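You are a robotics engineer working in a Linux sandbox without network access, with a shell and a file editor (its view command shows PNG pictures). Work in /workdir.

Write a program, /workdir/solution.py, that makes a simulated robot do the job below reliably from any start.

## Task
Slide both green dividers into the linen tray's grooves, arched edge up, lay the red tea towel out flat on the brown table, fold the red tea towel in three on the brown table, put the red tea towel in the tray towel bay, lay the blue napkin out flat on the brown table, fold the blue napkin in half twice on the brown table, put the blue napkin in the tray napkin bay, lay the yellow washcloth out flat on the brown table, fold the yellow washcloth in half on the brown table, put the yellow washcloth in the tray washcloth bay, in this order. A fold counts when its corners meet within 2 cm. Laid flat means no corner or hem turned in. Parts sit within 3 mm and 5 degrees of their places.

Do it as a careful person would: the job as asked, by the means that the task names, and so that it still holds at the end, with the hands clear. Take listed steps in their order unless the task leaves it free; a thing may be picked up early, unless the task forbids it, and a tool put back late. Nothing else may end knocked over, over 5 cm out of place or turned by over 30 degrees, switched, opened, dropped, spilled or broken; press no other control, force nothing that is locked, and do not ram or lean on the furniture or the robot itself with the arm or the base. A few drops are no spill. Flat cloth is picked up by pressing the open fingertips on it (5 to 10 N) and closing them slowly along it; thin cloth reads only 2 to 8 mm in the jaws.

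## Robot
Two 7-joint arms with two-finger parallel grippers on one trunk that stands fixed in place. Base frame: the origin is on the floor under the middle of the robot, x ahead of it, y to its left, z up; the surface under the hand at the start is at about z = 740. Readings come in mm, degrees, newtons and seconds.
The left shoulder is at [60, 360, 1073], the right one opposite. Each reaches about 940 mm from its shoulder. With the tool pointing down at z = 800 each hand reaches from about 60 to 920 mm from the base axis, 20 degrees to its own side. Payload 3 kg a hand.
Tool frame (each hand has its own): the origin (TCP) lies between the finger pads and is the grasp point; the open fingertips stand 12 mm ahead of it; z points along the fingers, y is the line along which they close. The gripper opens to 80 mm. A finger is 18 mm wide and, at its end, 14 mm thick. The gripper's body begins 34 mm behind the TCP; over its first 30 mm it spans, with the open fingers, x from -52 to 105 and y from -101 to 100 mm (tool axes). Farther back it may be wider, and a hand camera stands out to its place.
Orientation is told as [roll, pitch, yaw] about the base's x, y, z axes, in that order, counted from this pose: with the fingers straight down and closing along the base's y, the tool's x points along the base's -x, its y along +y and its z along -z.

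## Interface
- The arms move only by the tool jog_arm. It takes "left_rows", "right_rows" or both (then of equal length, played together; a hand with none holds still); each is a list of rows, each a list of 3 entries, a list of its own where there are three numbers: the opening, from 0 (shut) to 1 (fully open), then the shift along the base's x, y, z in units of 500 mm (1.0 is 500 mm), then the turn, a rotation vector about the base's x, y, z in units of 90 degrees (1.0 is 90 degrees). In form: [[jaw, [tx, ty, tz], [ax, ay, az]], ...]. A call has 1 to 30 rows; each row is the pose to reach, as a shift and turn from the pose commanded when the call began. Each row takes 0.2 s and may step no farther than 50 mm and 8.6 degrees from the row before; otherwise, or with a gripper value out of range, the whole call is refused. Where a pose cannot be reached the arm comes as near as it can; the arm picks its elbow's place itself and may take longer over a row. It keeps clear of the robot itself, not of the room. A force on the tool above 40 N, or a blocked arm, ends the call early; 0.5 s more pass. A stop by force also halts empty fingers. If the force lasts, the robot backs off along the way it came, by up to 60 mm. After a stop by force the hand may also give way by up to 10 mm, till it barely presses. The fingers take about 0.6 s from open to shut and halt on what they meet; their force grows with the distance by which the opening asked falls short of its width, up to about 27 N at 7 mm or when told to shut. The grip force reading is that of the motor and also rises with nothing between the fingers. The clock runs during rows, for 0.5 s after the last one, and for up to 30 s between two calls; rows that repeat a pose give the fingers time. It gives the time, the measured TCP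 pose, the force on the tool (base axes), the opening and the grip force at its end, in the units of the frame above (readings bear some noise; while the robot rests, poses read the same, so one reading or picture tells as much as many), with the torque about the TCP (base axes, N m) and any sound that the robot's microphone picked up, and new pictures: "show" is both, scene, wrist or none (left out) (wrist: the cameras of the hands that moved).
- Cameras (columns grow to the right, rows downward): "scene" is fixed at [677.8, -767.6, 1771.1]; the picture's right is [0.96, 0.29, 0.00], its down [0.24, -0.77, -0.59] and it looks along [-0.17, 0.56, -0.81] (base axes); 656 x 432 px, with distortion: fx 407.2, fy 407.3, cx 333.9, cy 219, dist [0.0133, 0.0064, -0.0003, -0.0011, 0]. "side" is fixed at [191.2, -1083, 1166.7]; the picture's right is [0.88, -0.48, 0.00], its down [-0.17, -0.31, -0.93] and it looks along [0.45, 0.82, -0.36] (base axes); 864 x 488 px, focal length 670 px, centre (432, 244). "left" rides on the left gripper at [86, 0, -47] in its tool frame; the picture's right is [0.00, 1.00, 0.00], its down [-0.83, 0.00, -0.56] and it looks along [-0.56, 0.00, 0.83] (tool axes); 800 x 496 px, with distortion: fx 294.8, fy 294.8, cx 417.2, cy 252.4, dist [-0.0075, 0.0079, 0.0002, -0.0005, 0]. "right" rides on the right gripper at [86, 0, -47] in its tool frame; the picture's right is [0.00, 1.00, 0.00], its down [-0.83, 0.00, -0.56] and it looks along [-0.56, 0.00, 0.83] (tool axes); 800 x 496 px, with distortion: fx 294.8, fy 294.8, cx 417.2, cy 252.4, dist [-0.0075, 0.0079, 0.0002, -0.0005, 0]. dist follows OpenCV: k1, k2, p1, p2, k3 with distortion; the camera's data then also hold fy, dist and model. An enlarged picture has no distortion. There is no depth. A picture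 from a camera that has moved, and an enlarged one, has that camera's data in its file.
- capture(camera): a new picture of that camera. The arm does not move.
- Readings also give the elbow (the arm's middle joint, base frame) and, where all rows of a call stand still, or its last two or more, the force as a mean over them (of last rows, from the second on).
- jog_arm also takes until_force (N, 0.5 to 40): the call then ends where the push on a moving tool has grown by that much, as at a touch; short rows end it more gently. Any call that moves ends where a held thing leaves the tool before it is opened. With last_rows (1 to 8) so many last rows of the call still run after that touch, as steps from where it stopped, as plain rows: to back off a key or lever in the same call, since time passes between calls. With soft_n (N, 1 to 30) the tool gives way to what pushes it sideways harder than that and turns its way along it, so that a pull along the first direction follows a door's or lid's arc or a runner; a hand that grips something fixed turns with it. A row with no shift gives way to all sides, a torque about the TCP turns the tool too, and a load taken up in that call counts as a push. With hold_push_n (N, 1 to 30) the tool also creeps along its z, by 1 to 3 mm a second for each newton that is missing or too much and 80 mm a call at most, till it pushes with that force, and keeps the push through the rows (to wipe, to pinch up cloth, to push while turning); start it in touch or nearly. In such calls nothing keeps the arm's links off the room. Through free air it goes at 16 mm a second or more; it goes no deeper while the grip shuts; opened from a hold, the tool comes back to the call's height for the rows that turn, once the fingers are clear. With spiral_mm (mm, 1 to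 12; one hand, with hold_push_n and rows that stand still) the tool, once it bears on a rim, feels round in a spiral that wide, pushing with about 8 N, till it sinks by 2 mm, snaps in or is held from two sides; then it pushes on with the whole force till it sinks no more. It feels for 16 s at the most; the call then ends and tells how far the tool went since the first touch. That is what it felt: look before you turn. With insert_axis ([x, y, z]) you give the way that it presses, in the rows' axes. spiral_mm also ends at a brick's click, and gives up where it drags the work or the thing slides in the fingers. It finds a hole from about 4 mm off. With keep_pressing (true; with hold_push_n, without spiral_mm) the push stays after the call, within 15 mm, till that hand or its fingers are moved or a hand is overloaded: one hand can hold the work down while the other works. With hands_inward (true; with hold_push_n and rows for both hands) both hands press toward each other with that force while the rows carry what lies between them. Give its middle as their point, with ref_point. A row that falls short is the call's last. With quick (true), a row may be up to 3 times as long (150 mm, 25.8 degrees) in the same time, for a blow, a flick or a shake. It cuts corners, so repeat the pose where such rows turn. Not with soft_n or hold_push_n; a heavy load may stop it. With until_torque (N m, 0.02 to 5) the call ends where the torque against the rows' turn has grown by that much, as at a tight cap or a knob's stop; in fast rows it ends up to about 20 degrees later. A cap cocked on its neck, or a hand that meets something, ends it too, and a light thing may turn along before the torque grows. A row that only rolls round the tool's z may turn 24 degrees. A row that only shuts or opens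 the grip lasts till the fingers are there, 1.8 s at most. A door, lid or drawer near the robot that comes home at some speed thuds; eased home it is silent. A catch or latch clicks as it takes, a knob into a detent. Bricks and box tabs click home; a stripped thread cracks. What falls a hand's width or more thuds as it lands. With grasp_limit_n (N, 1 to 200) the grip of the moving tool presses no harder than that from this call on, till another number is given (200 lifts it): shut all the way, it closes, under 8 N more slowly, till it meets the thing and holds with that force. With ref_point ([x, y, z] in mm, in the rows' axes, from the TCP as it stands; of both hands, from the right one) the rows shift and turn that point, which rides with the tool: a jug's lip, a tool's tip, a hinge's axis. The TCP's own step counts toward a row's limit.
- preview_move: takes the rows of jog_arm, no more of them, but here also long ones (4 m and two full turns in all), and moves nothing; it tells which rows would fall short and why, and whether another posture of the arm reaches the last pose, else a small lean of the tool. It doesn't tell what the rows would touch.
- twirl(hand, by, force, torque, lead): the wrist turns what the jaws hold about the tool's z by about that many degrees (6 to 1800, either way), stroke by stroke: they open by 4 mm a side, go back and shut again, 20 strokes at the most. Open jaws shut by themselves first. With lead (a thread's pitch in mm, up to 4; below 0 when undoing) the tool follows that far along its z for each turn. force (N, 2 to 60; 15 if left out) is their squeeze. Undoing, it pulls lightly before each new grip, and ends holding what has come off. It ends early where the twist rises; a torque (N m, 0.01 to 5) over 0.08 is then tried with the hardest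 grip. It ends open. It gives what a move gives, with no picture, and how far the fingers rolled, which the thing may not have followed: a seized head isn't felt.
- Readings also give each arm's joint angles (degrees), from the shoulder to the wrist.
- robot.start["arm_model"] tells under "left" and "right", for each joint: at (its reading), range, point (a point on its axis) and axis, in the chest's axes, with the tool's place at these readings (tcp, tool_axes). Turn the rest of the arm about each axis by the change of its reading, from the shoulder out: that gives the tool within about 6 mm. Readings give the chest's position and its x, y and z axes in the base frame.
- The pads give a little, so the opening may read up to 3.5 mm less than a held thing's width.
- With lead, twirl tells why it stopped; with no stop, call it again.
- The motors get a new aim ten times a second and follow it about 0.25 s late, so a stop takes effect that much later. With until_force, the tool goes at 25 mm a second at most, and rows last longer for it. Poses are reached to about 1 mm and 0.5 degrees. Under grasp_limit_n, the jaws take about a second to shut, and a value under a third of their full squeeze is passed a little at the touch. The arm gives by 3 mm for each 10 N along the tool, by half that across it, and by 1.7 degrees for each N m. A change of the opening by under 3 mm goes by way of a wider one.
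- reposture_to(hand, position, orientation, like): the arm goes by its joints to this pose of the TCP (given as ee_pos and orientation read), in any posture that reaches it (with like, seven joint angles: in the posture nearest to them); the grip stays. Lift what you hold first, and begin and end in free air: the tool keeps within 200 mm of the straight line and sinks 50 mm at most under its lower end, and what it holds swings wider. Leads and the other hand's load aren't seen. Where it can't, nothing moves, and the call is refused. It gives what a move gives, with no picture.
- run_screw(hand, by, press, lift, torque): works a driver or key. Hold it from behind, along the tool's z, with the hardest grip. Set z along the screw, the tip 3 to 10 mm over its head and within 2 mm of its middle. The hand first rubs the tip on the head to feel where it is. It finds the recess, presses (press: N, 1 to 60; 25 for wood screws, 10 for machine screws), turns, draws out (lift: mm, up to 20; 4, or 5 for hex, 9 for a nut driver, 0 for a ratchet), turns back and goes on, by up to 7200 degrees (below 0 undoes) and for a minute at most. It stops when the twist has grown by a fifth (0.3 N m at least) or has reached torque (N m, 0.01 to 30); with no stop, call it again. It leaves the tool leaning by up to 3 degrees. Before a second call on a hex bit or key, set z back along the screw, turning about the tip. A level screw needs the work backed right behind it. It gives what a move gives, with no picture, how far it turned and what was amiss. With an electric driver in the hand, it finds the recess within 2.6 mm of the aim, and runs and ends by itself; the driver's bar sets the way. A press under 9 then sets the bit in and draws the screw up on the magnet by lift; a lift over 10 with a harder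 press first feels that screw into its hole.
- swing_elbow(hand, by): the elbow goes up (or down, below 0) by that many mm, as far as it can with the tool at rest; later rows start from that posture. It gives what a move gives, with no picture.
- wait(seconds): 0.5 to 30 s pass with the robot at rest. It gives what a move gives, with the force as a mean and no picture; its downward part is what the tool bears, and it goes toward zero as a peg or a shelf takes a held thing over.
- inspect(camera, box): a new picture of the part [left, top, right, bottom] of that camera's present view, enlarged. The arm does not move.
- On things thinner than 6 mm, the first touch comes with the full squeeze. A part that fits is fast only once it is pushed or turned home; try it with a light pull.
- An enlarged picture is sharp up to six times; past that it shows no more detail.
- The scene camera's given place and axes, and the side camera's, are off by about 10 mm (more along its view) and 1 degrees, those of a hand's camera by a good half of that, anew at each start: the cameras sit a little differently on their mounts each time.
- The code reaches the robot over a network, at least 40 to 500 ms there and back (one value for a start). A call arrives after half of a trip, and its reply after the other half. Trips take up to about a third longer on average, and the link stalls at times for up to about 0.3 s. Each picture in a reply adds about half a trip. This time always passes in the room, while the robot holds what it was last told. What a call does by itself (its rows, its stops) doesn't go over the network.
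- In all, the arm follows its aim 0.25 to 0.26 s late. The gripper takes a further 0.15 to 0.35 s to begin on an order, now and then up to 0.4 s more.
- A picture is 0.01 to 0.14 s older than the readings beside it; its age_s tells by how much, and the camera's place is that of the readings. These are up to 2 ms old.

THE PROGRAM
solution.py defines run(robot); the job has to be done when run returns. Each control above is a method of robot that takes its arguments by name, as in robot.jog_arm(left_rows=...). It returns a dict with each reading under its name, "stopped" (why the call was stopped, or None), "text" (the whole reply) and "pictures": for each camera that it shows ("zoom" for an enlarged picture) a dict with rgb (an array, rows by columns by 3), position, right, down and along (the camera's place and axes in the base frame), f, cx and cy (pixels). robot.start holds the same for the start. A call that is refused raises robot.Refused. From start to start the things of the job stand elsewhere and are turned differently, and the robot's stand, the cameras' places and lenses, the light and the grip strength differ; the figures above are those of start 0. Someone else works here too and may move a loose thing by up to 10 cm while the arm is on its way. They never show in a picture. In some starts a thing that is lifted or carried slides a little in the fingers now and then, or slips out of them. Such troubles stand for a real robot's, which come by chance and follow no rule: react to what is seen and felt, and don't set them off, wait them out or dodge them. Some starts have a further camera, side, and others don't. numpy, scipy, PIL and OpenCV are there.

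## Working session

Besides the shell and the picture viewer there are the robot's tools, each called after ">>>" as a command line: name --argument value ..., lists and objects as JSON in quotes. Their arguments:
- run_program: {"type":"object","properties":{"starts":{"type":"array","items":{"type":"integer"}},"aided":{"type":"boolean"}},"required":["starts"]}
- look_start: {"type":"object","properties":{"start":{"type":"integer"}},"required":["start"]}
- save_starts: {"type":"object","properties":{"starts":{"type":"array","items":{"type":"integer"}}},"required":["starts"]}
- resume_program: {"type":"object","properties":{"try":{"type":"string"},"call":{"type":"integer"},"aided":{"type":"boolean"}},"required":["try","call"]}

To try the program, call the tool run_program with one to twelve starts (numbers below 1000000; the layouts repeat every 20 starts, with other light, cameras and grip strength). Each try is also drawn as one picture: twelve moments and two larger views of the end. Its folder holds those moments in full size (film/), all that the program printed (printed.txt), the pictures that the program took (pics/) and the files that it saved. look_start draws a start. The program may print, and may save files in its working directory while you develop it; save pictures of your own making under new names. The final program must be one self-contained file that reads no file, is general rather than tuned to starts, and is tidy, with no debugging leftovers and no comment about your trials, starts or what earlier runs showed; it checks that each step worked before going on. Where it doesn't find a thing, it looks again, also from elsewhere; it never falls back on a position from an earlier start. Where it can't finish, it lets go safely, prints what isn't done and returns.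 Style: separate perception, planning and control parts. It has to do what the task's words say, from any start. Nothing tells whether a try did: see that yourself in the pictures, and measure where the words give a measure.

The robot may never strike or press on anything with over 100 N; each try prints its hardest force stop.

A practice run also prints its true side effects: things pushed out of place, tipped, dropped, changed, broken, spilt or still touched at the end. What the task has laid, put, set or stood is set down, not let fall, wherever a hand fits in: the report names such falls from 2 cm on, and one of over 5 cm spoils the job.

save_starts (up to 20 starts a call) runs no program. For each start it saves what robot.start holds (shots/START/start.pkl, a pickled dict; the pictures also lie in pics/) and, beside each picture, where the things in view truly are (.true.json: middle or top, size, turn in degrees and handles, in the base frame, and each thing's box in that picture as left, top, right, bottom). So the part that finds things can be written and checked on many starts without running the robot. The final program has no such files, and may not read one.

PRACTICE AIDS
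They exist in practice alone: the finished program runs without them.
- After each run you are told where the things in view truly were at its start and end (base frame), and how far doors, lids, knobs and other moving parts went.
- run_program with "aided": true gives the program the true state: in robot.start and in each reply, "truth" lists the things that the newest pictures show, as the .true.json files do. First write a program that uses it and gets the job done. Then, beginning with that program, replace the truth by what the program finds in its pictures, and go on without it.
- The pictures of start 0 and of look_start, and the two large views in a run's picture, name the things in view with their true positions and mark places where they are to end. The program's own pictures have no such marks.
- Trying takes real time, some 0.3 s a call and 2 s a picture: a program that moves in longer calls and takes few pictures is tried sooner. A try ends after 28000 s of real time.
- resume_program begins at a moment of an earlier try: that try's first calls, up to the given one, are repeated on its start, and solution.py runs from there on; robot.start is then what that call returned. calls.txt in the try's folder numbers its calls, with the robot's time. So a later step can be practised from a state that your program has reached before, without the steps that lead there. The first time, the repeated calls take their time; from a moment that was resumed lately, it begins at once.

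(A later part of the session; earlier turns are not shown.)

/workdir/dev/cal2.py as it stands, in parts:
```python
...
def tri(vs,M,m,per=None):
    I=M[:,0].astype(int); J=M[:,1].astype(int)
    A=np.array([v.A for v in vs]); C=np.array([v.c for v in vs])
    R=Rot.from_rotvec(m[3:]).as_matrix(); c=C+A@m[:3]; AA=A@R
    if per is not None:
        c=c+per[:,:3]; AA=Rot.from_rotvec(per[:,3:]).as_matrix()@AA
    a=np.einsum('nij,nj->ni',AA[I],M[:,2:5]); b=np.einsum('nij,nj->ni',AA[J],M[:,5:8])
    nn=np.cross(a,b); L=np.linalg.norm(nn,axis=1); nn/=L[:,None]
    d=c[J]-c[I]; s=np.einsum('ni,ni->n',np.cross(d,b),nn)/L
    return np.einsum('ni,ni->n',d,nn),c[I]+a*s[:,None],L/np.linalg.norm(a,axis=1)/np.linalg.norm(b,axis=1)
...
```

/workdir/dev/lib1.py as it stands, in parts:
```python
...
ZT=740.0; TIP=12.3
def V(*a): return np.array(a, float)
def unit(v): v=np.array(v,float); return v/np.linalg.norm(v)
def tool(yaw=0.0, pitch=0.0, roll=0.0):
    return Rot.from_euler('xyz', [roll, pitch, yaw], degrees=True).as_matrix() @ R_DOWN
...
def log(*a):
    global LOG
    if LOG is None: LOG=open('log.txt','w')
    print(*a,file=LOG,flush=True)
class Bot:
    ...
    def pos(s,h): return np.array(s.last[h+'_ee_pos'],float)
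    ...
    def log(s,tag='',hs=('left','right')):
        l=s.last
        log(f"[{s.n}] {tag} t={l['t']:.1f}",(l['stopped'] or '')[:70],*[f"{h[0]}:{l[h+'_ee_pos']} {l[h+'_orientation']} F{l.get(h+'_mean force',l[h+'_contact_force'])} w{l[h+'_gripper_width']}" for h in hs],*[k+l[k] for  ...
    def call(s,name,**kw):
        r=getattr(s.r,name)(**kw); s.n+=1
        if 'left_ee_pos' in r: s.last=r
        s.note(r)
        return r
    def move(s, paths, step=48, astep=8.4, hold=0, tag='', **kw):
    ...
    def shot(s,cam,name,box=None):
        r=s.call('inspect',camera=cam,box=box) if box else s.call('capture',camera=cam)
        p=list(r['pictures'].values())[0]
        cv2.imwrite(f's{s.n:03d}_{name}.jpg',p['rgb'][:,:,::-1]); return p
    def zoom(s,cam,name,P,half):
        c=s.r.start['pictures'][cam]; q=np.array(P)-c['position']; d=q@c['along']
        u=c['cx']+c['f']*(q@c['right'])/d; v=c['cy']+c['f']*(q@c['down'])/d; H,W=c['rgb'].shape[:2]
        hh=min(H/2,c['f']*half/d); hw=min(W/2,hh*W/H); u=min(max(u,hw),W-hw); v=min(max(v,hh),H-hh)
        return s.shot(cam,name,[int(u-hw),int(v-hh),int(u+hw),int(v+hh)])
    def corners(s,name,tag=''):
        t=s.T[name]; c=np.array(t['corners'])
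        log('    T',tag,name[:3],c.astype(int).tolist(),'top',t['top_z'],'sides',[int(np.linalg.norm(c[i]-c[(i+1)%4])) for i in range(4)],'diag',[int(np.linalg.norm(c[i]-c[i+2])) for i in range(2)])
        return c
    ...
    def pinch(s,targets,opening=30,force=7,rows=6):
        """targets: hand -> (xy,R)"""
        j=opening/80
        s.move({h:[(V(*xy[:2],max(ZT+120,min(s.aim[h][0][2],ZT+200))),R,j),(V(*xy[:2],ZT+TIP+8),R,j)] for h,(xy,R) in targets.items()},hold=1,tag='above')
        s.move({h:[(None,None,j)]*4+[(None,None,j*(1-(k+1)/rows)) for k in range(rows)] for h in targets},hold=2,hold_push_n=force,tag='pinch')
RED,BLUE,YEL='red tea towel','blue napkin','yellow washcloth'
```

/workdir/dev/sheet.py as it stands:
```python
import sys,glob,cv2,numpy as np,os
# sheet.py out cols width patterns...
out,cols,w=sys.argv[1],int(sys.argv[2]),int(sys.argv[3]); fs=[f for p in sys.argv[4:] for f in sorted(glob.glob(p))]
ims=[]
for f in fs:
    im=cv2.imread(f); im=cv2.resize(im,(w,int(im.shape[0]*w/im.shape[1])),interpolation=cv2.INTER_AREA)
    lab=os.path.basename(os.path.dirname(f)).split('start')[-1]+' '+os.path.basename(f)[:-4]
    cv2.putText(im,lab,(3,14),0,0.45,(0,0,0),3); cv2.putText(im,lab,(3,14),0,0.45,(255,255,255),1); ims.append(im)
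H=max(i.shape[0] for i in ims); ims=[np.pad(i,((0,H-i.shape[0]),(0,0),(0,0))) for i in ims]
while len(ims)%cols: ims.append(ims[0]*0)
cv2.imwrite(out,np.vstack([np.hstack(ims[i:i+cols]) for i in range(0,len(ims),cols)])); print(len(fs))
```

View /workdir/v/a.png

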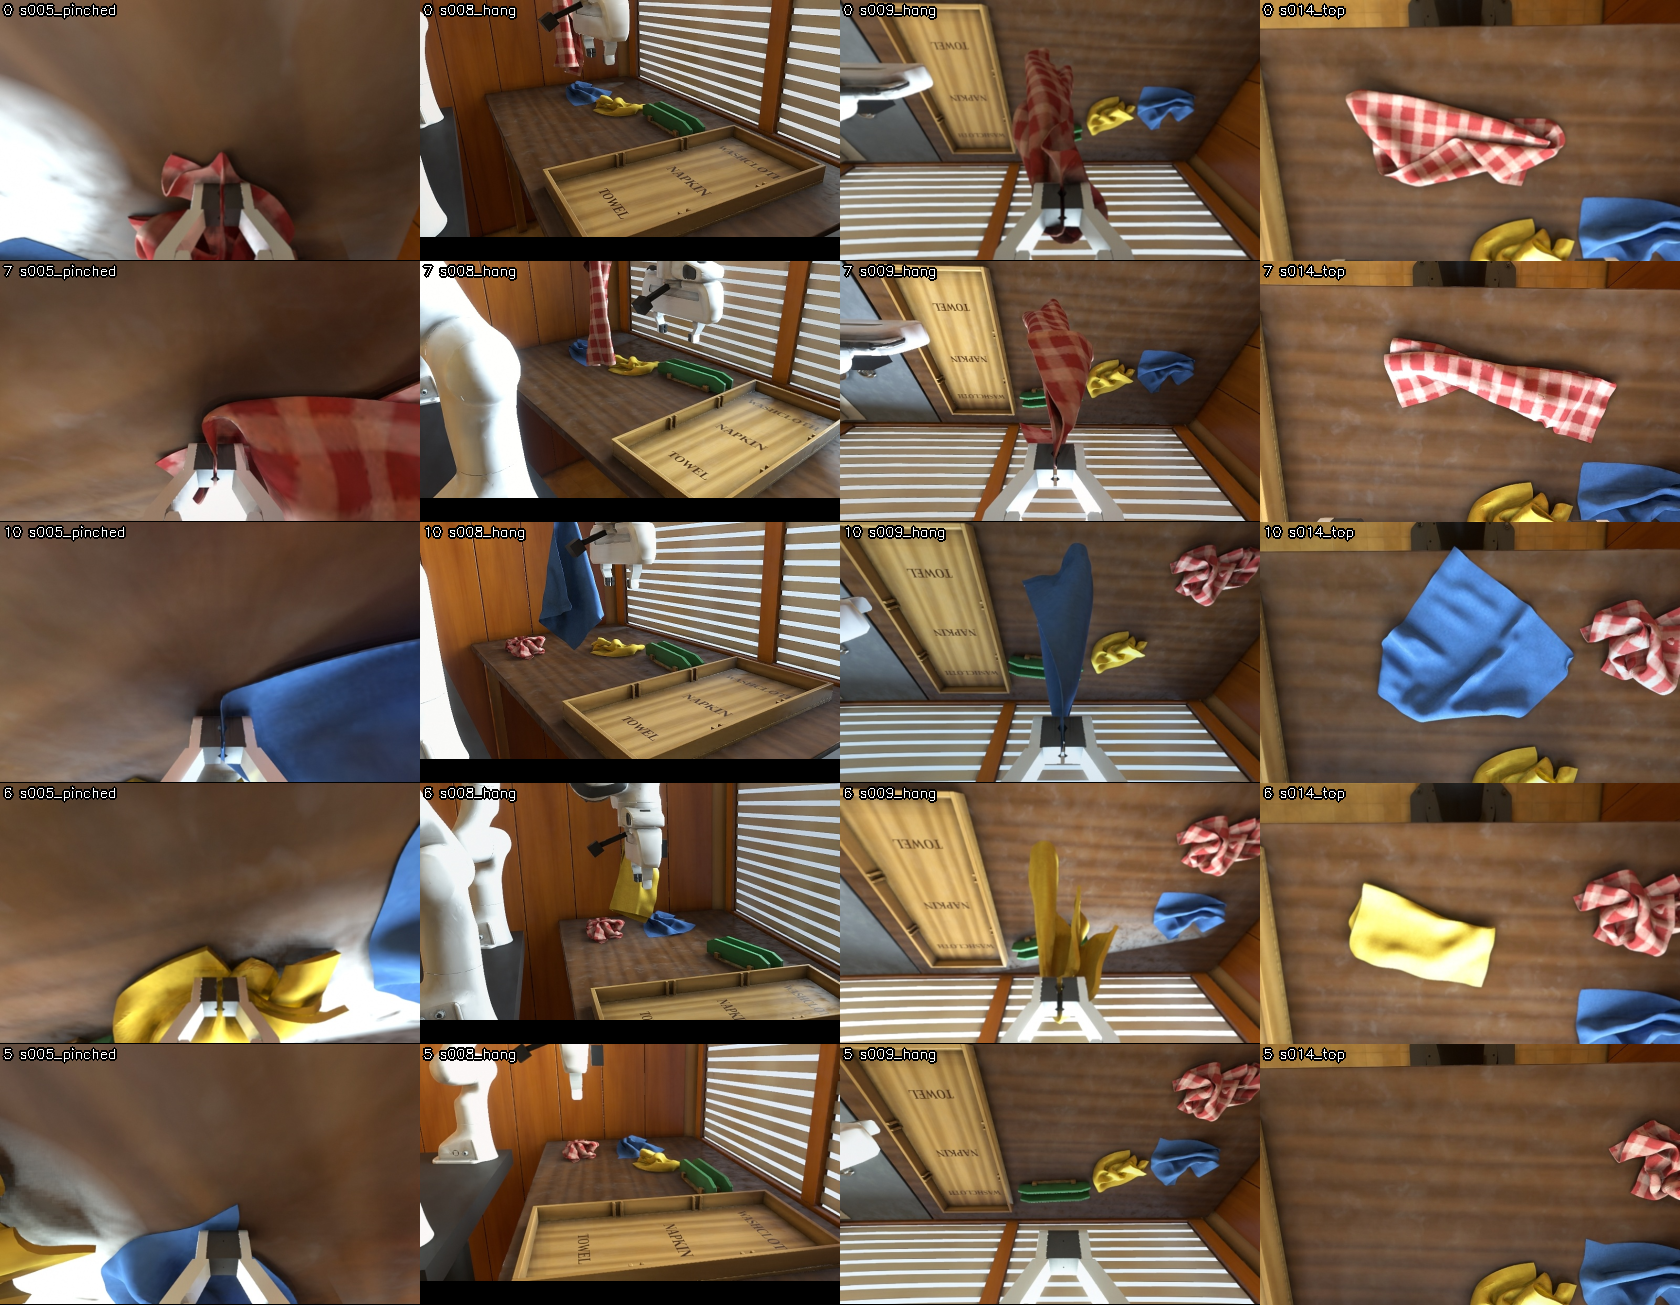

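```bash
cd /workdir; python3 dev/sheet.py v/a.png 2 800 $(for s in 0 7 10 6; do echo runs/004_start$s/s014*; done)
```

```text
4
```

View /workdir/v/a.png

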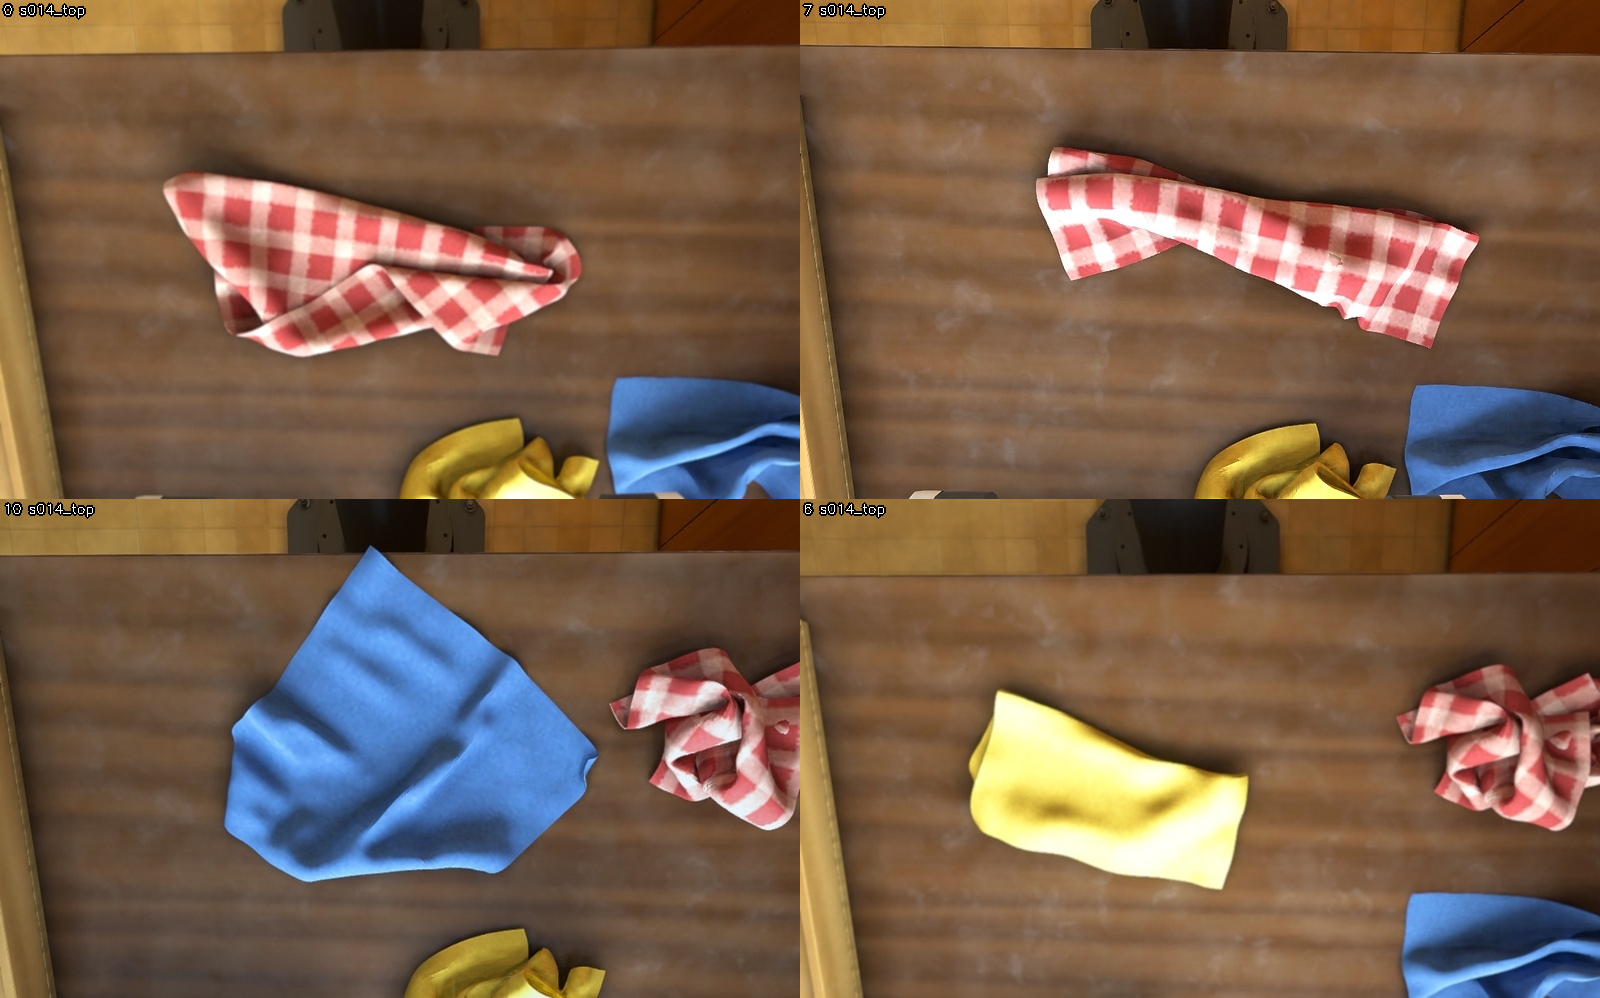

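```bash
cd /workdir; cat > dev/col.py <<'E'
import pickle,cv2,numpy as np,glob
ims=[]
for st in (1,2,4,8,12,13):
    d=pickle.load(open(f'runs/003_start{st}/cal.pkl','rb'))
    ims.append(d[0]['pictures']['left']['rgb'][100:440,0:650])
for f in sorted(glob.glob('runs/004*/s014*')): ims.append(cv2.imread(f)[70:,60:,::-1])
out=[]
for im in ims:
    x=np.log(im.reshape(-1,3).astype(float)+4); med=np.median(x,0)
    print(np.exp(med).round()-4, 'rg %.2f gb %.2f'%(med[0]-med[1],med[1]-med[2]))
    y=x-med; u=y[:,0]-y[:,1]; v=y[:,1]-y[:,2]; l=y.mean(1)
    c=np.full((300,600,3),128,np.uint8)
    for g in np.arange(-1.5,1.51,.5):
        c[:,int(150+g*99)]=100; c[int(150-g*99),:]=100; c[:,int(450+g*99)]=100
    px=im.reshape(-1,3)[:,::-1]
    c[np.clip(150-v*99,0,299).astype(int),np.clip(150+u*99,0,299).astype(int)]=px
    c[np.clip(150-l*99,0,299).astype(int),300+np.clip(150+u*99,0,299).astype(int)]=px
    out.append(c)
cv2.imwrite('v/a.png',np.vstack([np.hstack(out[i:i+3]) for i in range(0,12,3)]))
E
python3 dev/col.py
```

```text
[99. 76. 56.] rg 0.25 gb 0.29
[89. 66. 49.] rg 0.28 gb 0.28
[97. 72. 48.] rg 0.28 gb 0.38
[90. 66. 47.] rg 0.29 gb 0.32
[120.  87.  63.] rg 0.31 gb 0.31
[119.  86.  59.] rg 0.31 gb 0.36
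[117.  86.  62.] rg 0.30 gb 0.31
[98. 81. 64.] rg 0.18 gb 0.22
[120.  86.  61.] rg 0.32 gb 0.33
[103.  75.  53.] rg 0.30 gb 0.33
[129.  95.  67.] rg 0.30 gb 0.33
[126.  93.  68.] rg 0.29 gb 0.30
```

View /workdir/v/a.png

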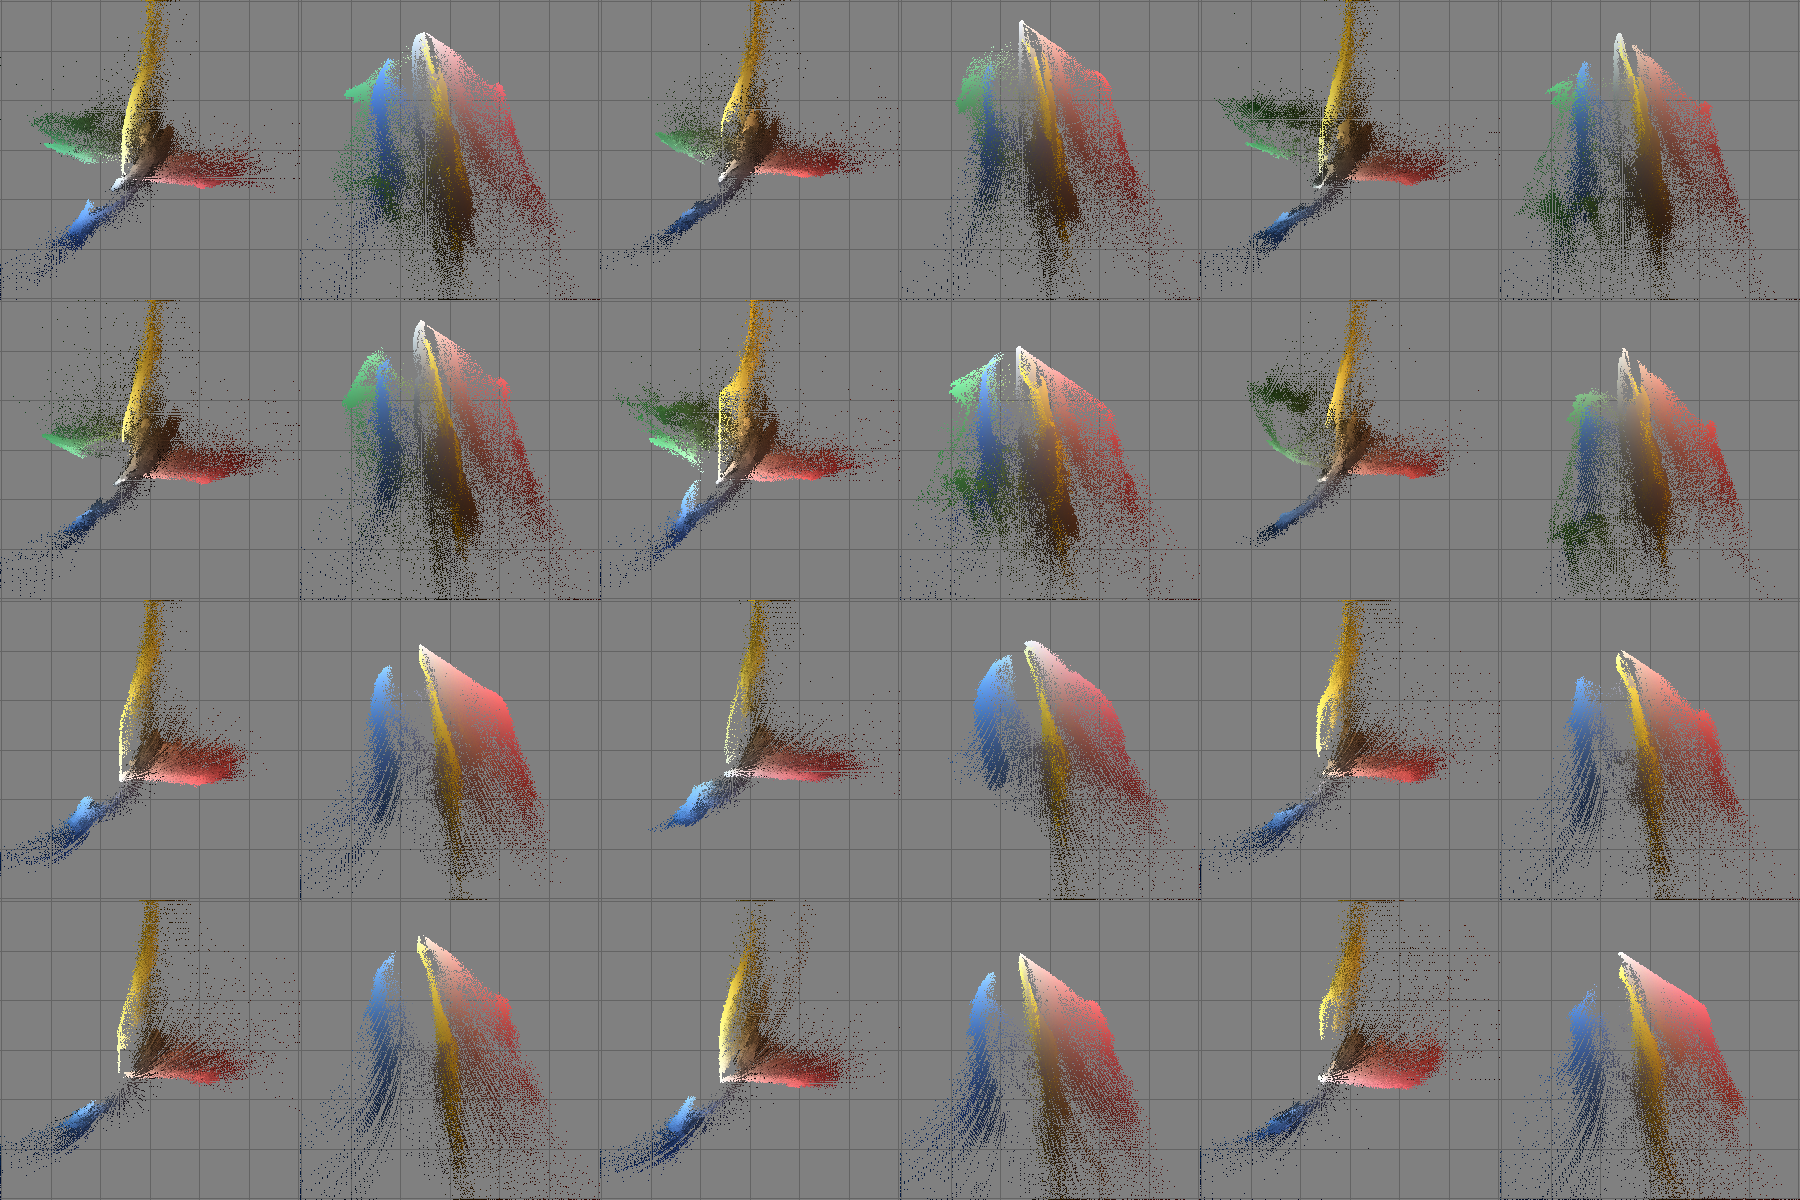

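```bash
cd /workdir; cat > dev/per1.py <<'E'
from scipy.optimize import least_squares
from scipy import ndimage as ndi
class View:
    def __init__(s,pic,mount=None,fingers=True):
        s.rgb=pic['rgb']
        A=np.column_stack([pic['right'],pic['down'],pic['along']]); u,_,vt=np.linalg.svd(A); s.A=u@vt
        s.c=np.array(pic['position'],float)
        if mount is not None:
            s.c=s.c+s.A@mount[:3]; s.A=s.A@Rot.from_rotvec(mount[3:]).as_matrix()
        s.K=np.array([[pic['f'],0,pic['cx']],[0,pic.get('fy',pic['f']),pic['cy']],[0,0,1]],float)
        s.dist=np.array(pic.get('dist',np.zeros(5)),float)
    def project(s,P):
        q=(np.asarray(P,float)-s.c)@s.A
        z=np.maximum(q[...,2],1e-3)
        x,y=q[...,0]/z,q[...,1]/z; r2=np.minimum(x*x+y*y,10); k1,k2,p1,p2,k3=s.dist
        g=1+r2*(k1+r2*(k2+r2*k3))
        uv=np.stack([(x*g+2*p1*x*y+p2*(r2+2*x*x))*s.K[0,0]+s.K[0,2],(y*g+p1*(r2+2*y*y)+2*p2*x*y)*s.K[1,1]+s.K[1,2]],-1)
        return np.where((r2<3.5)[...,None],uv,-1e4)
    def norm(s,uv):
        n=cv2.undistortPoints(np.asarray(uv,float).reshape(-1,1,2),s.K,s.dist).reshape(-1,2)
        return np.column_stack([n,np.ones(len(n))])
class Plan:
    def __init__(s,v,centre,half,z,res=1.0):
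        s.o=np.array(centre[:2],float)-half; s.res=res; n=(2*np.ones(2)*half/res).astype(int)
        X,Y=np.meshgrid(s.o[0]+res*np.arange(n[0]),s.o[1]+res*np.arange(n[1]),indexing='ij')
        uv=v.project(np.stack([X,Y,np.full_like(X,z)],-1)).astype(np.float32); h,w=v.rgb.shape[:2]
        ok=(uv[...,0]>1)&(uv[...,0]<w-2)&(uv[...,1]>1)&(uv[...,1]<h-2)
        a=np.abs(uv[...,0]-v.K[0,2])/v.K[0,0]; d=(uv[...,1]-v.K[1,2])/v.K[1,1]
        s.ok=ok&~((d>0.25)&(a>0.3))&(d<0.7); s.X,s.Y=X,Y
        s.rgb=cv2.remap(v.rgb,uv[...,0],uv[...,1],cv2.INTER_CUBIC)
    def xy(s,cr): return s.o+s.res*np.asarray(cr,float)[...,::-1]
    def px(s,xy): return ((np.asarray(xy,float)-s.o)/s.res)[...,::-1]
def calibrate(pics,T,z):
    vs=[View(p) for p in pics]; sift=cv2.SIFT_create(1500,contrastThreshold=0.008); F=[]
    for v in vs:
        pl=Plan(v,T,420,z)
        kp,de=sift.detectAndCompute(cv2.cvtColor(pl.rgb,cv2.COLOR_RGB2GRAY),cv2.erode(pl.ok.astype(np.uint8),np.ones((15,15))))
        W=pl.xy([k.pt for k in kp]); F.append((W,de,v.norm(v.project(np.column_stack([W,np.full(len(W),z)])))))
    M=[]
    for i in range(len(vs)):
        for j in range(i):
            D=np.linalg.norm(F[i][0][:,None]-F[j][0][None],axis=2)<45
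            for m in cv2.BFMatcher().knnMatch(F[i][1],F[j][1],k=2,mask=D.astype(np.uint8)):
                if len(m)==2 and m[0].distance<0.7*m[1].distance and m[0].distance<260:
                    M.append((i,j,*F[i][2][m[0].queryIdx],*F[j][2][m[0].trainIdx]))
    M=np.array(M); I=M[:,0].astype(int); J=M[:,1].astype(int)
    A=np.array([v.A for v in vs]); C=np.array([v.c for v in vs])
    def gaps(m):
        R=Rot.from_rotvec(m[3:]).as_matrix(); c=C+A@m[:3]
        a=np.einsum('nij,nj->ni',A[I]@R,M[:,2:5]); b=np.einsum('nij,nj->ni',A[J]@R,M[:,5:8])
        nn=np.cross(a,b); nn/=np.linalg.norm(nn,axis=1)[:,None]
        return np.einsum('ni,ni->n',c[I]-c[J],nn)
    m=np.zeros(6); S=np.array([5,5,10,.01,.01,.01])
    for fs in (4,1.5,0.5):
        m=least_squares(lambda m:np.r_[gaps(m),0.5*m/S],m,loss='cauchy',f_scale=fs,x_scale=S).x
    return m
def disk(r): return cv2.getStructuringElement(cv2.MORPH_ELLIPSE,(2*r+1,2*r+1))
def morph(m,op,r): return cv2.morphologyEx(m.astype(np.uint8),op,disk(r))>0
def tones(pl,area):
    x=np.log(cv2.GaussianBlur(pl.rgb.astype(np.float32),(0,0),0.8)+4); t=x[area&pl.ok][::7]
    rg,gb=t[:,0]-t[:,1],t[:,1]-t[:,2]
    ref=np.median(t[(rg>0.08)&(rg<0.5)&(gb>0.08)&(gb<0.55)&(abs(rg-gb)<0.2)&(t[:,1]<5)],axis=0)
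    y=x-ref
    return y[...,0]-y[...,1],y[...,1]-y[...,2],y.mean(-1)
def cloth_mask(pl,colour,area):
    u,v,l=tones(pl,area); area=area&pl.ok
    seeds={'red':(u-v>0.42)&(u>0.25)&(l>-0.7),'blue':(u+v<-1.1)&(v<-0.45)&(l>-1),'yellow':(v-u>0.55)&(u>-0.42)&(l>-0.3)}
    seeds={k:morph(m&area,cv2.MORPH_OPEN,2) for k,m in seeds.items()}
    loose={'red':((u-v>0.24)&(l>-0.55))|((l>0.5)&(v-u<0.15)&(u+v>-0.75)),'blue':(u+v<-0.8)&(v<-0.35),
           'yellow':((v-u>0.3)&(u>-0.45)&(l>-0.1))|((l>0.75)&(u<0)&(u+v>-0.75))}[colour]
    seed=seeds[colour]
    if not seed.any(): return None
    near=ndi.distance_transform_edt(~seed)
    for k,m in seeds.items():
        if k!=colour and m.any(): loose&=near<ndi.distance_transform_edt(~m)+3
    m=loose&area&(near<{'red':24,'blue':10,'yellow':150}[colour])
    m=morph(ndi.binary_fill_holes(morph(m,cv2.MORPH_CLOSE,2)),cv2.MORPH_OPEN,1)
    lab,n=ndi.label(m)
    if n==0: return None
    m=lab==1+np.argmax(ndi.sum(seed,lab,range(1,n+1)))
    return m if m.sum()>3000 else None
def cross(a,b): return a[...,0]*b[...,1]-a[...,1]*b[...,0]
class Outline:
    def __init__(s,pl,m):
        s.pl,s.mask=pl,m; s.area=m.sum()*pl.res**2
        c=max(cv2.findContours(m.astype(np.uint8),cv2.RETR_EXTERNAL,cv2.CHAIN_APPROX_NONE)[0],key=len)[:,0]
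        c=ndi.gaussian_filter1d(pl.xy(c),1.5,axis=0,mode='wrap')
        if cross(c,np.roll(c,-1,0)).sum()<0: c=c[::-1]
        c=np.vstack([c,c[:1]]); d=np.r_[0,np.cumsum(np.linalg.norm(np.diff(c,axis=0),axis=1))]; t=np.arange(0,d[-1],1.0)
        s.pts=np.column_stack([np.interp(t,d,c[:,0]),np.interp(t,d,c[:,1])]); s.centre=V(pl.X[m].mean(),pl.Y[m].mean())
        s.corners=s.find()
    def arc(s,i,j): return s.pts[np.arange(i,j)%len(s.pts)]
    def find(s):
        p=s.pts; a=p-np.roll(p,16,0); b=np.roll(p,-16,0)-p
        turn=np.degrees(np.arctan2(cross(a,b),(a*b).sum(1))); out=[]
        for i in np.nonzero((turn>32)&(turn>=ndi.maximum_filter1d(turn,31,mode='wrap')))[0]:
            L=[]; bend=0
            for q in (s.arc(i-36,i-4)[::-1],s.arc(i+5,i+37)):
                m=q.mean(0); _,sv,vt=np.linalg.svd(q-m); d=vt[0]*np.sign(vt[0]@(q[-1]-q[0])); L.append((m,d)); bend=max(bend,sv[1]/np.sqrt(len(q)))
            (m0,d0),(m1,d1)=L; ang=np.degrees(np.arccos(np.clip(d0@d1,-1,1)))
            k=cross(d0,d1); tip=m0+d0*cross(m1-m0,d1)/k if abs(k)>0.2 else p[i]
            blunt=np.linalg.norm(s.arc(i-8,i+9)-tip,axis=1).min()
            score=np.exp(-0.5*((ang-89)/11)**2-0.5*(max(blunt-1.5,0)/2.0)**2-0.5*(max(bend-0.35,0)/0.7)**2)
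            out.append(dict(i=i,p=tip if blunt<4 else p[i],d=(d0,d1),inward=unit(d0+d1) if ang<150 else unit(V(-a[i,1]-b[i,1],a[i,0]+b[i,0])),angle=ang,blunt=blunt,bend=bend,score=score))
        return out
    def draw(s,name,marks=()):
        im=s.pl.rgb[:,:,::-1].copy(); im[~s.pl.ok]//=3
        cv2.polylines(im,[np.round(s.pl.px(s.pts)).astype(np.int32)],True,(0,255,0),1)
        for c in s.corners:
            q=np.round(s.pl.px(c['p'])).astype(int); cv2.circle(im,tuple(q),3,(255,255,0),1)
            cv2.putText(im,f"{c['angle']:.0f}/{c['score']:.2f}",tuple(np.round(s.pl.px(c['p']-c['inward']*18)).astype(int)-[30,-4]),0,0.45,(255,255,255),1)
        for p in marks: cv2.circle(im,tuple(np.round(s.pl.px(p)).astype(int)),7,(255,0,255),2)
        q=np.round(s.pl.px(s.centre)).astype(int)+300; im=np.pad(im,((300,300),(300,300),(0,0)))
        cv2.imwrite(name,im[q[1]-250:q[1]+250,q[0]-280:q[0]+280])
def aim(target, height, yaw, pitch):
    R=tool(yaw,pitch); d=R@V(-0.5592,0,0.829)
    cam=np.array(target)-d*height/-d[2]
    return cam-R@V(86,0,-47),R
E
cat > dev/e4.py <<'E'
SIZE={'red':(400,260),'blue':(280,280),'yellow':(240,240)}
SH={'left':V(60,360),'right':V(60,-360)}
HOME={'left':V(380,430,1080),'right':V(380,-430,1080)}
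OTHER={'left':'right','right':'left'}
def heading(d): return math.degrees(math.atan2(d[1],d[0]))
def reach(h,p,z=752): return math.sqrt(700**2-(z+207-1073)**2)+88-np.linalg.norm(p[:2]-SH[h])
def yaw_for(h,p,yaw,both=True):
    mid=heading(p[:2]-SH[h])+(-45 if h=='left' else 45); per=180 if both else 360
    return (yaw-mid+per/2)%per-per/2+mid
class X(Bot):
    def setup(s):
        s.shot('scene','s'); s.off=np.array(s.T['brown table']['top'][:2])-V(655,-60); P={'left':[],'right':[]}
        TL=V(540,250,740); TR=V(600,-430,740)
        for (h,yaw,pitch) in [(330,-45,30),(330,-35,0),(330,35,0),(330,45,30),(450,0,30)]:
            pl,Rl=aim(TL,h,-yaw,pitch); pr,Rr=aim(TR,h,yaw,pitch)
            r=s.move({'left':[(pl,Rl,1)],'right':[(pr,Rr,1)]},hold=2,show='wrist',tag='cal')
            for k in P: P[k].append(r['pictures'][k])
        s.mount={'left':calibrate(P['left'],TL,745),'right':calibrate(P['right'],TR,745)}; log(s.mount)
        s.first=View(P['left'][-1],s.mount['left'])
    def area(s,pl): return (pl.X>285+s.off[0])&(pl.X<990+s.off[0])&(pl.Y>-315+s.off[1])&(pl.Y<620+s.off[1])
    def outline(s,v,colour,c):
        pl=Plan(v,c,400,ZT+4); a=s.area(pl)
        if colour=='yellow': a&=pl.X>308+s.off[0]
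        m=cloth_mask(pl,colour,a); return None if m is None else Outline(pl,m)
    def look(s,colour,c):
        h='left' if c[1]>-60 else 'right'; o=OTHER[h]
        R=tool(0,24); cam=V(min(c[0],620)+30,min(c[1],430),ZT+480)
        s.move({h:[(cam-R@V(86,0,-47),R,1)],o:[(HOME[o],tool(),1)]},hold=2,tag='look')
        p=s.call('inspect',camera=h,box=[137,15,697,362])['pictures']['zoom']
        pickle.dump((p,s.mount[h],c,s.off,colour),open(f'p{s.n:03d}.pkl','wb'))
        return s.outline(View(p,s.mount[h]),colour,c)
    def grab(s,T,opening=40):
        s.move({h:[(V(*T[h][0],ZT+130),T[h][1],opening/80)] if h in T else [(HOME[h],tool(),1)] for h in SH},tag='over')
        s.pinch(T,opening=opening)
        return {h:s.last[h+'_gripper_width']>0.6 for h in T}
    def release(s,hs):
        s.move({h:[(None,None,0.55)] for h in hs},tag='open')
        s.move({h:[(s.aim[h][0]+V(0,0,20),None,None),(s.aim[h][0]+V(0,0,110),None,1)] for h in hs},tag='up')
    def pick1(s,c,inset=13):
        p=c['p']+c['inward']*inset; h=max(SH,key=lambda h:reach(h,p))
        ok=s.grab({h:(p,tool(yaw_for(h,p,heading(c['inward']))))})[h]
        if not ok: s.release([h])
        return h if ok else None
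    def park(s,colour,spot):
        o=s.outline(s.first,colour,V(600,250))
        for c in sorted(o.corners,key=lambda c:-c['score']-reach('left',c['p'])/2000):
            if reach('left',c['p'])<20: continue
            h=s.pick1(c,20)
            if h: break
        L=math.hypot(*SIZE[colour])*0.95; p=s.aim[h][0]
        s.move({h:[(V(p[0]-40,p[1],ZT+L),tool(yaw_for(h,p,0)),None),(V(spot[0],spot[1]-40,ZT+L),None,None),(V(*spot,ZT+60),None,None)]},tag='park')
        s.release([h])
    def trail(s,colour,c):
        h=s.pick1(c)
        if not h: return None
        L=math.hypot(*SIZE[colour]); sg=1 if h=='left' else -1; mid=V(480,70)+s.off; d=V(0,sg)
        a=mid-d*(L/2+50); e=mid+d*L/2; p=s.aim[h][0]
        if reach(h,a,ZT+L)<0: a=a+d*-reach(h,a,ZT+L)*1.2; e=a+d*(L+50)
        R=tool(yaw_for(h,mid,90))
        s.move({h:[(V(*p[:2],ZT+L*0.55),None,None),(V(*a,ZT+L+25),R,None)]},hold=3,tag='lift')
        s.zoom('side','hang',V(*a,ZT+L/2),330)
        s.move({h:[(V(*(a+d*70),ZT+L-35),None,None),(V(*(e-d*20),ZT+40),None,None),(V(*e,ZT+TIP+8),None,None)]},step=36,tag='trail')
        s.release([h]); return e,mid
    def curtain(s,colour,p,q,drop,span):
        if p[1]<q[1]: p,q=q,p
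        u=unit(p-q); yaw=heading(u)
        T={'left':(p,tool(yaw-180)),'right':(q,tool(yaw))}
        ok=s.grab(T)
        if not all(ok.values()): s.release(list(SH)); return None
        D=np.linalg.norm(p-q); x0=350+s.off[0]; y0=100+s.off[1]
        def both(x,z,D): return {'left':(V(x,y0+D/2,ZT+z),tool(-90),None),'right':(V(x,y0-D/2,ZT+z),tool(90),None)}
        def path(*w): return {h:[k[h] for k in w] for h in SH}
        up={h:(V(*T[h][0]+(u*-8 if h=='left' else u*8),ZT+drop*0.6),None,None) for h in SH}
        s.move(path(up,both(x0,drop+40,D-16)),hold=1,tag='lift2')
        r=s.move(path(both(x0,drop+40,span+10)),step=5,until_force=3,tag='stretch')
        D=s.pos('left')[1]-s.pos('right')[1]; log('   span',D)
        s.zoom('side','curtain',V(x0,y0,ZT+drop/2),330)
        s.move(path(both(x0,drop+20,D-3),both(x0+60,drop-20,D-3),both(x0+drop+20,35,D-3),both(x0+drop+40,TIP+6,D-3)),step=36,tag='lay2')
        ends=[s.pos(h)[:2] for h in SH]
        s.release(list(SH)); return ends,V(x0+drop/2+40,y0)
def run(robot):
    s=X(robot); key=round(robot.start['left_ee_pos'][0]*10)%3; colour=['red','blue','yellow'][key]; log(colour)
    s.setup(); a,b=SIZE[colour]; diag=math.hypot(a,b)
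    if colour!='yellow':
        s.park('yellow',V(430,-210)+s.off if 0 else V(760,500)+s.off)
    o=s.outline(s.first,colour,V(600,250)); where=o.centre; held=None; trails=0
    for it in range(5):
        o=s.look(colour,where); where=o.centre; C=[c for c in o.corners if max(reach(h,c['p']) for h in SH)>0]
        rect=cv2.minAreaRect(o.pts.astype(np.float32)); log('IT',it,'area %.2f'%(o.area/a/b),np.round(rect[1]),'fill %.2f'%(o.area/np.prod(rect[1])))
        best=(0,None)
        for i,c in enumerate(C):
            for e in C[:i]:
                D=np.linalg.norm(c['p']-e['p']); u=unit(e['p']-c['p'])
                al=max(d@u for d in c['d'])*max(-d@u for d in e['d'])
                for L,drop in ((a,b),(b,a)):
                    sc=(c['score']+0.15)*(e['score']+0.15)*math.exp(-0.5*((D/L-0.98)/0.06)**2)*max(al,0)**4
                    if sc>best[0]: best=(sc,c,e,L,drop)
        far=max(C,key=lambda c:np.linalg.norm(c['p']-held)) if held is not None else None
        name=f'o{it}.jpg'
        if best[0]>0.15:
            _,c,e,L,drop=best; u=unit(e['p']-c['p']); n=V(-u[1],u[0]); n*=np.sign(n@(o.centre-c['p']))
            p,q=c['p']+u*13+n*12,e['p']-u*13+n*12; o.draw(name,[p,q]); log('  pair',best[0],L)
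            r=s.curtain(colour,p,q,drop,L-26); held=None
        elif far is not None and np.linalg.norm(far['p']-held)>0.8*diag:
            near=min(C,key=lambda c:np.linalg.norm(c['p']-held))
            p=near['p']+near['inward']*15; q=far['p']+far['inward']*15
            if a==b:
                q=far['p']+far['d'][0]*60; q=o.pts[np.argmin(np.linalg.norm(o.pts-q,axis=1))]; q=q+unit(p-q)*14
            o.draw(name,[p,q]); log('  diag')
            r=s.curtain(colour,p,q,b*0.85,diag-25); held=None
        else:
            c=max(C,key=lambda c:c['score']+(np.linalg.norm(c['p']-held)/diag*2 if held is not None else 0)); o.draw(name,[c['p']]); log('  trail')
            r=s.trail(colour,c); held=r[0] if r else held
        if r: where=r[1]
    o=s.look(colour,where); o.draw('o5.jpg'); s.corners({'red':RED,'blue':BLUE,'yellow':YEL}[colour])
E
python3 - <<'E'
import pickle
print({i:['red','blue','yellow'][round(pickle.load(open(f'/workdir/shots/{i}/start.pkl','rb'))['left_ee_pos'][0]*10)%3] for i in range(20)})
E
cat dev/lib1.py dev/per1.py dev/e4.py > solution.py
cat > dev/t.py <<'E'
import sys; sys.path.insert(0,'.')
from solution import *
ms=pickle.load(open('dev/mounts.pkl','rb'))
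class S(X):
    def __init__(s): pass
s=S()
for st in (1,2,4,8,12,13):
    d=pickle.load(open(f'runs/003_start{st}/cal.pkl','rb')); s.off=V(-50,50)*(st in (4,13))
    for col in SIZE:
        t=time.time(); o=s.outline(View(d[1]['pictures']['left'],ms[st,'left']),col,V(600,250)); 
        if o: o.draw(f'v/o_{st}_{col}.jpg')
print(time.time()-t)
E
python3 dev/t.py; python3 dev/sheet.py v/a.png 6 320 'v/o_*'; rm v/o_*
```

```text
{0: 'yellow', 1: 'red', 2: 'yellow', 3: 'red', 4: 'blue', 5: 'blue', 6: 'blue', 7: 'red', 8: 'blue', 9: 'yellow', 10: 'red', 11: 'red', 12: 'red', 13: 'red', 14: 'yellow', 15: 'red', 16: 'blue', 17: 'yellow', 18: 'blue', 19: 'blue'}
0.2995140552520752
18
```

View /workdir/v/a.png

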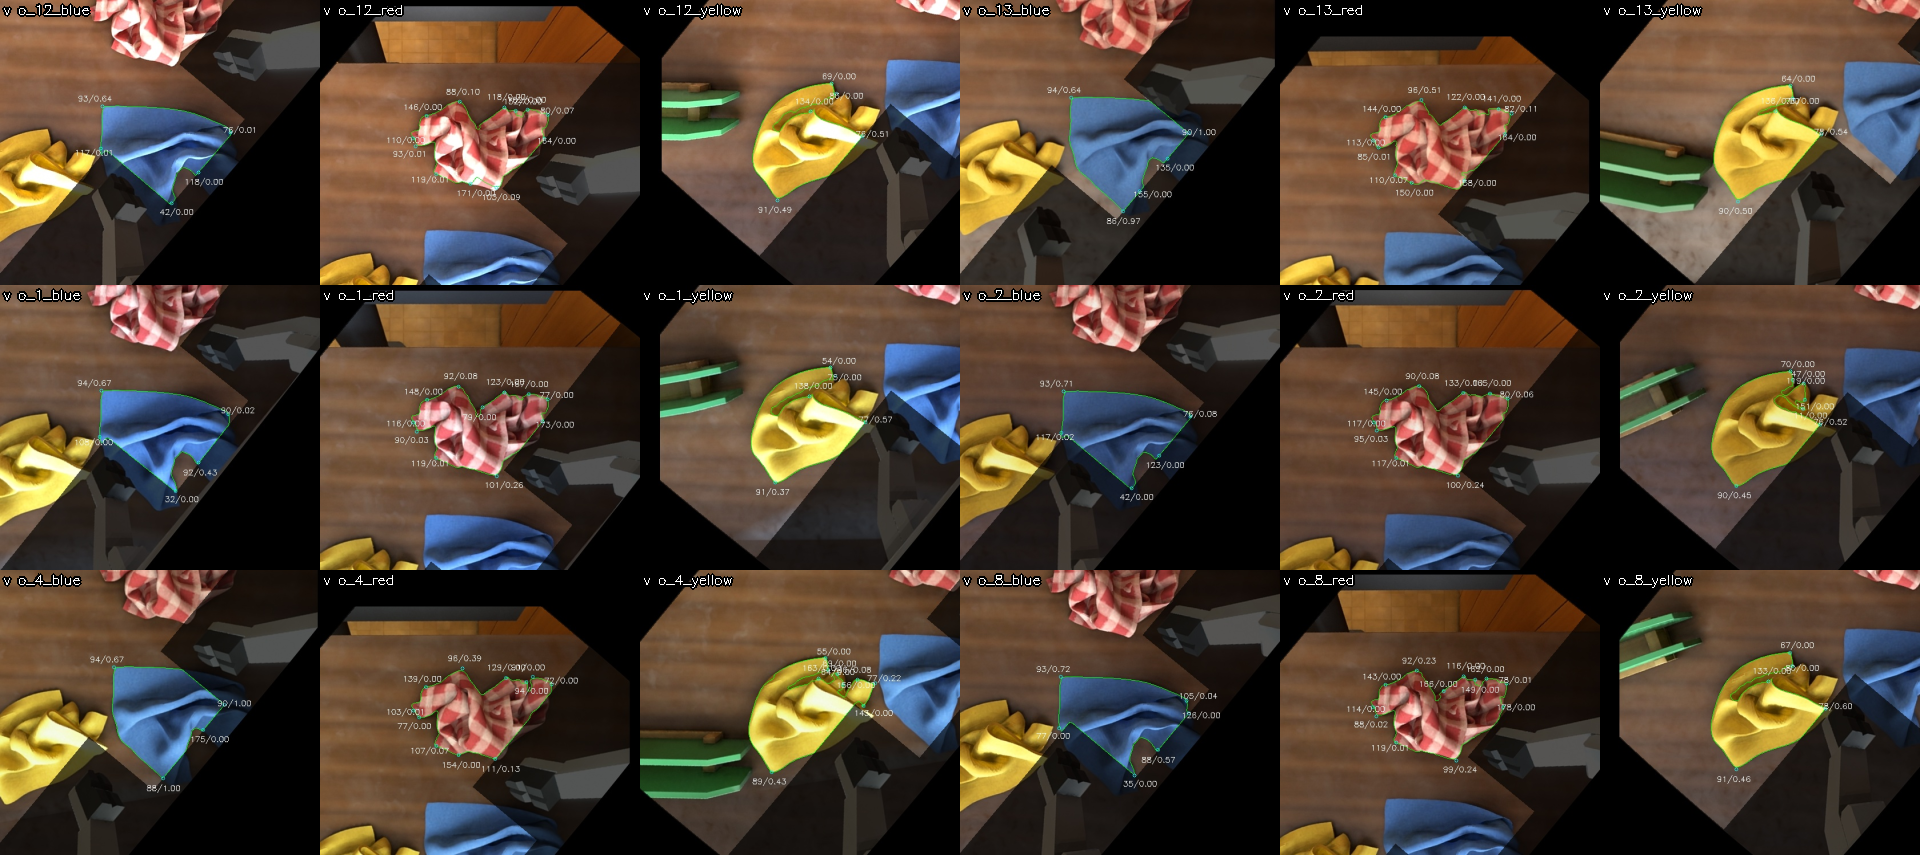

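```bash
cd /workdir; python3 - <<'E'
s=open('dev/per1.py').read()
s=s.replace("((v-u>0.3)&(u>-0.45)&(l>-0.1))","((v-u>0.3)&(u>-0.45)&(l>-0.1))|((v-u>0.6)&(u>-0.3)&(l>-0.9))")
open('dev/per1.py','w').write(s)
s=open('dev/e4.py').read()
s=s.replace("o=s.outline(s.first,colour,V(600,250))\n        for c","o=s.look(colour,s.outline(s.first,colour,V(600,250)).centre)\n        for c")
s=s.replace("""    if colour!='yellow':
        s.park('yellow',V(430,-210)+s.off if 0 else V(760,500)+s.off)
""","""    if colour!='red': s.park('red',V(440,490)+s.off)
    if colour=='red': s.park('blue',V(740,490)+s.off)
    if colour!='yellow': s.park('yellow',V(740 if colour=='red' else 480,490)+s.off)
""")
s=s.replace("s.zoom('side','hang',V(*a,ZT+L/2),330)","s.zoom('side','hang',V(*a,ZT+L/2),330)")
open('dev/e4.py','w').write(s)
E
cat dev/lib1.py dev/per1.py dev/e4.py > solution.py
```

```text
(no output)
```

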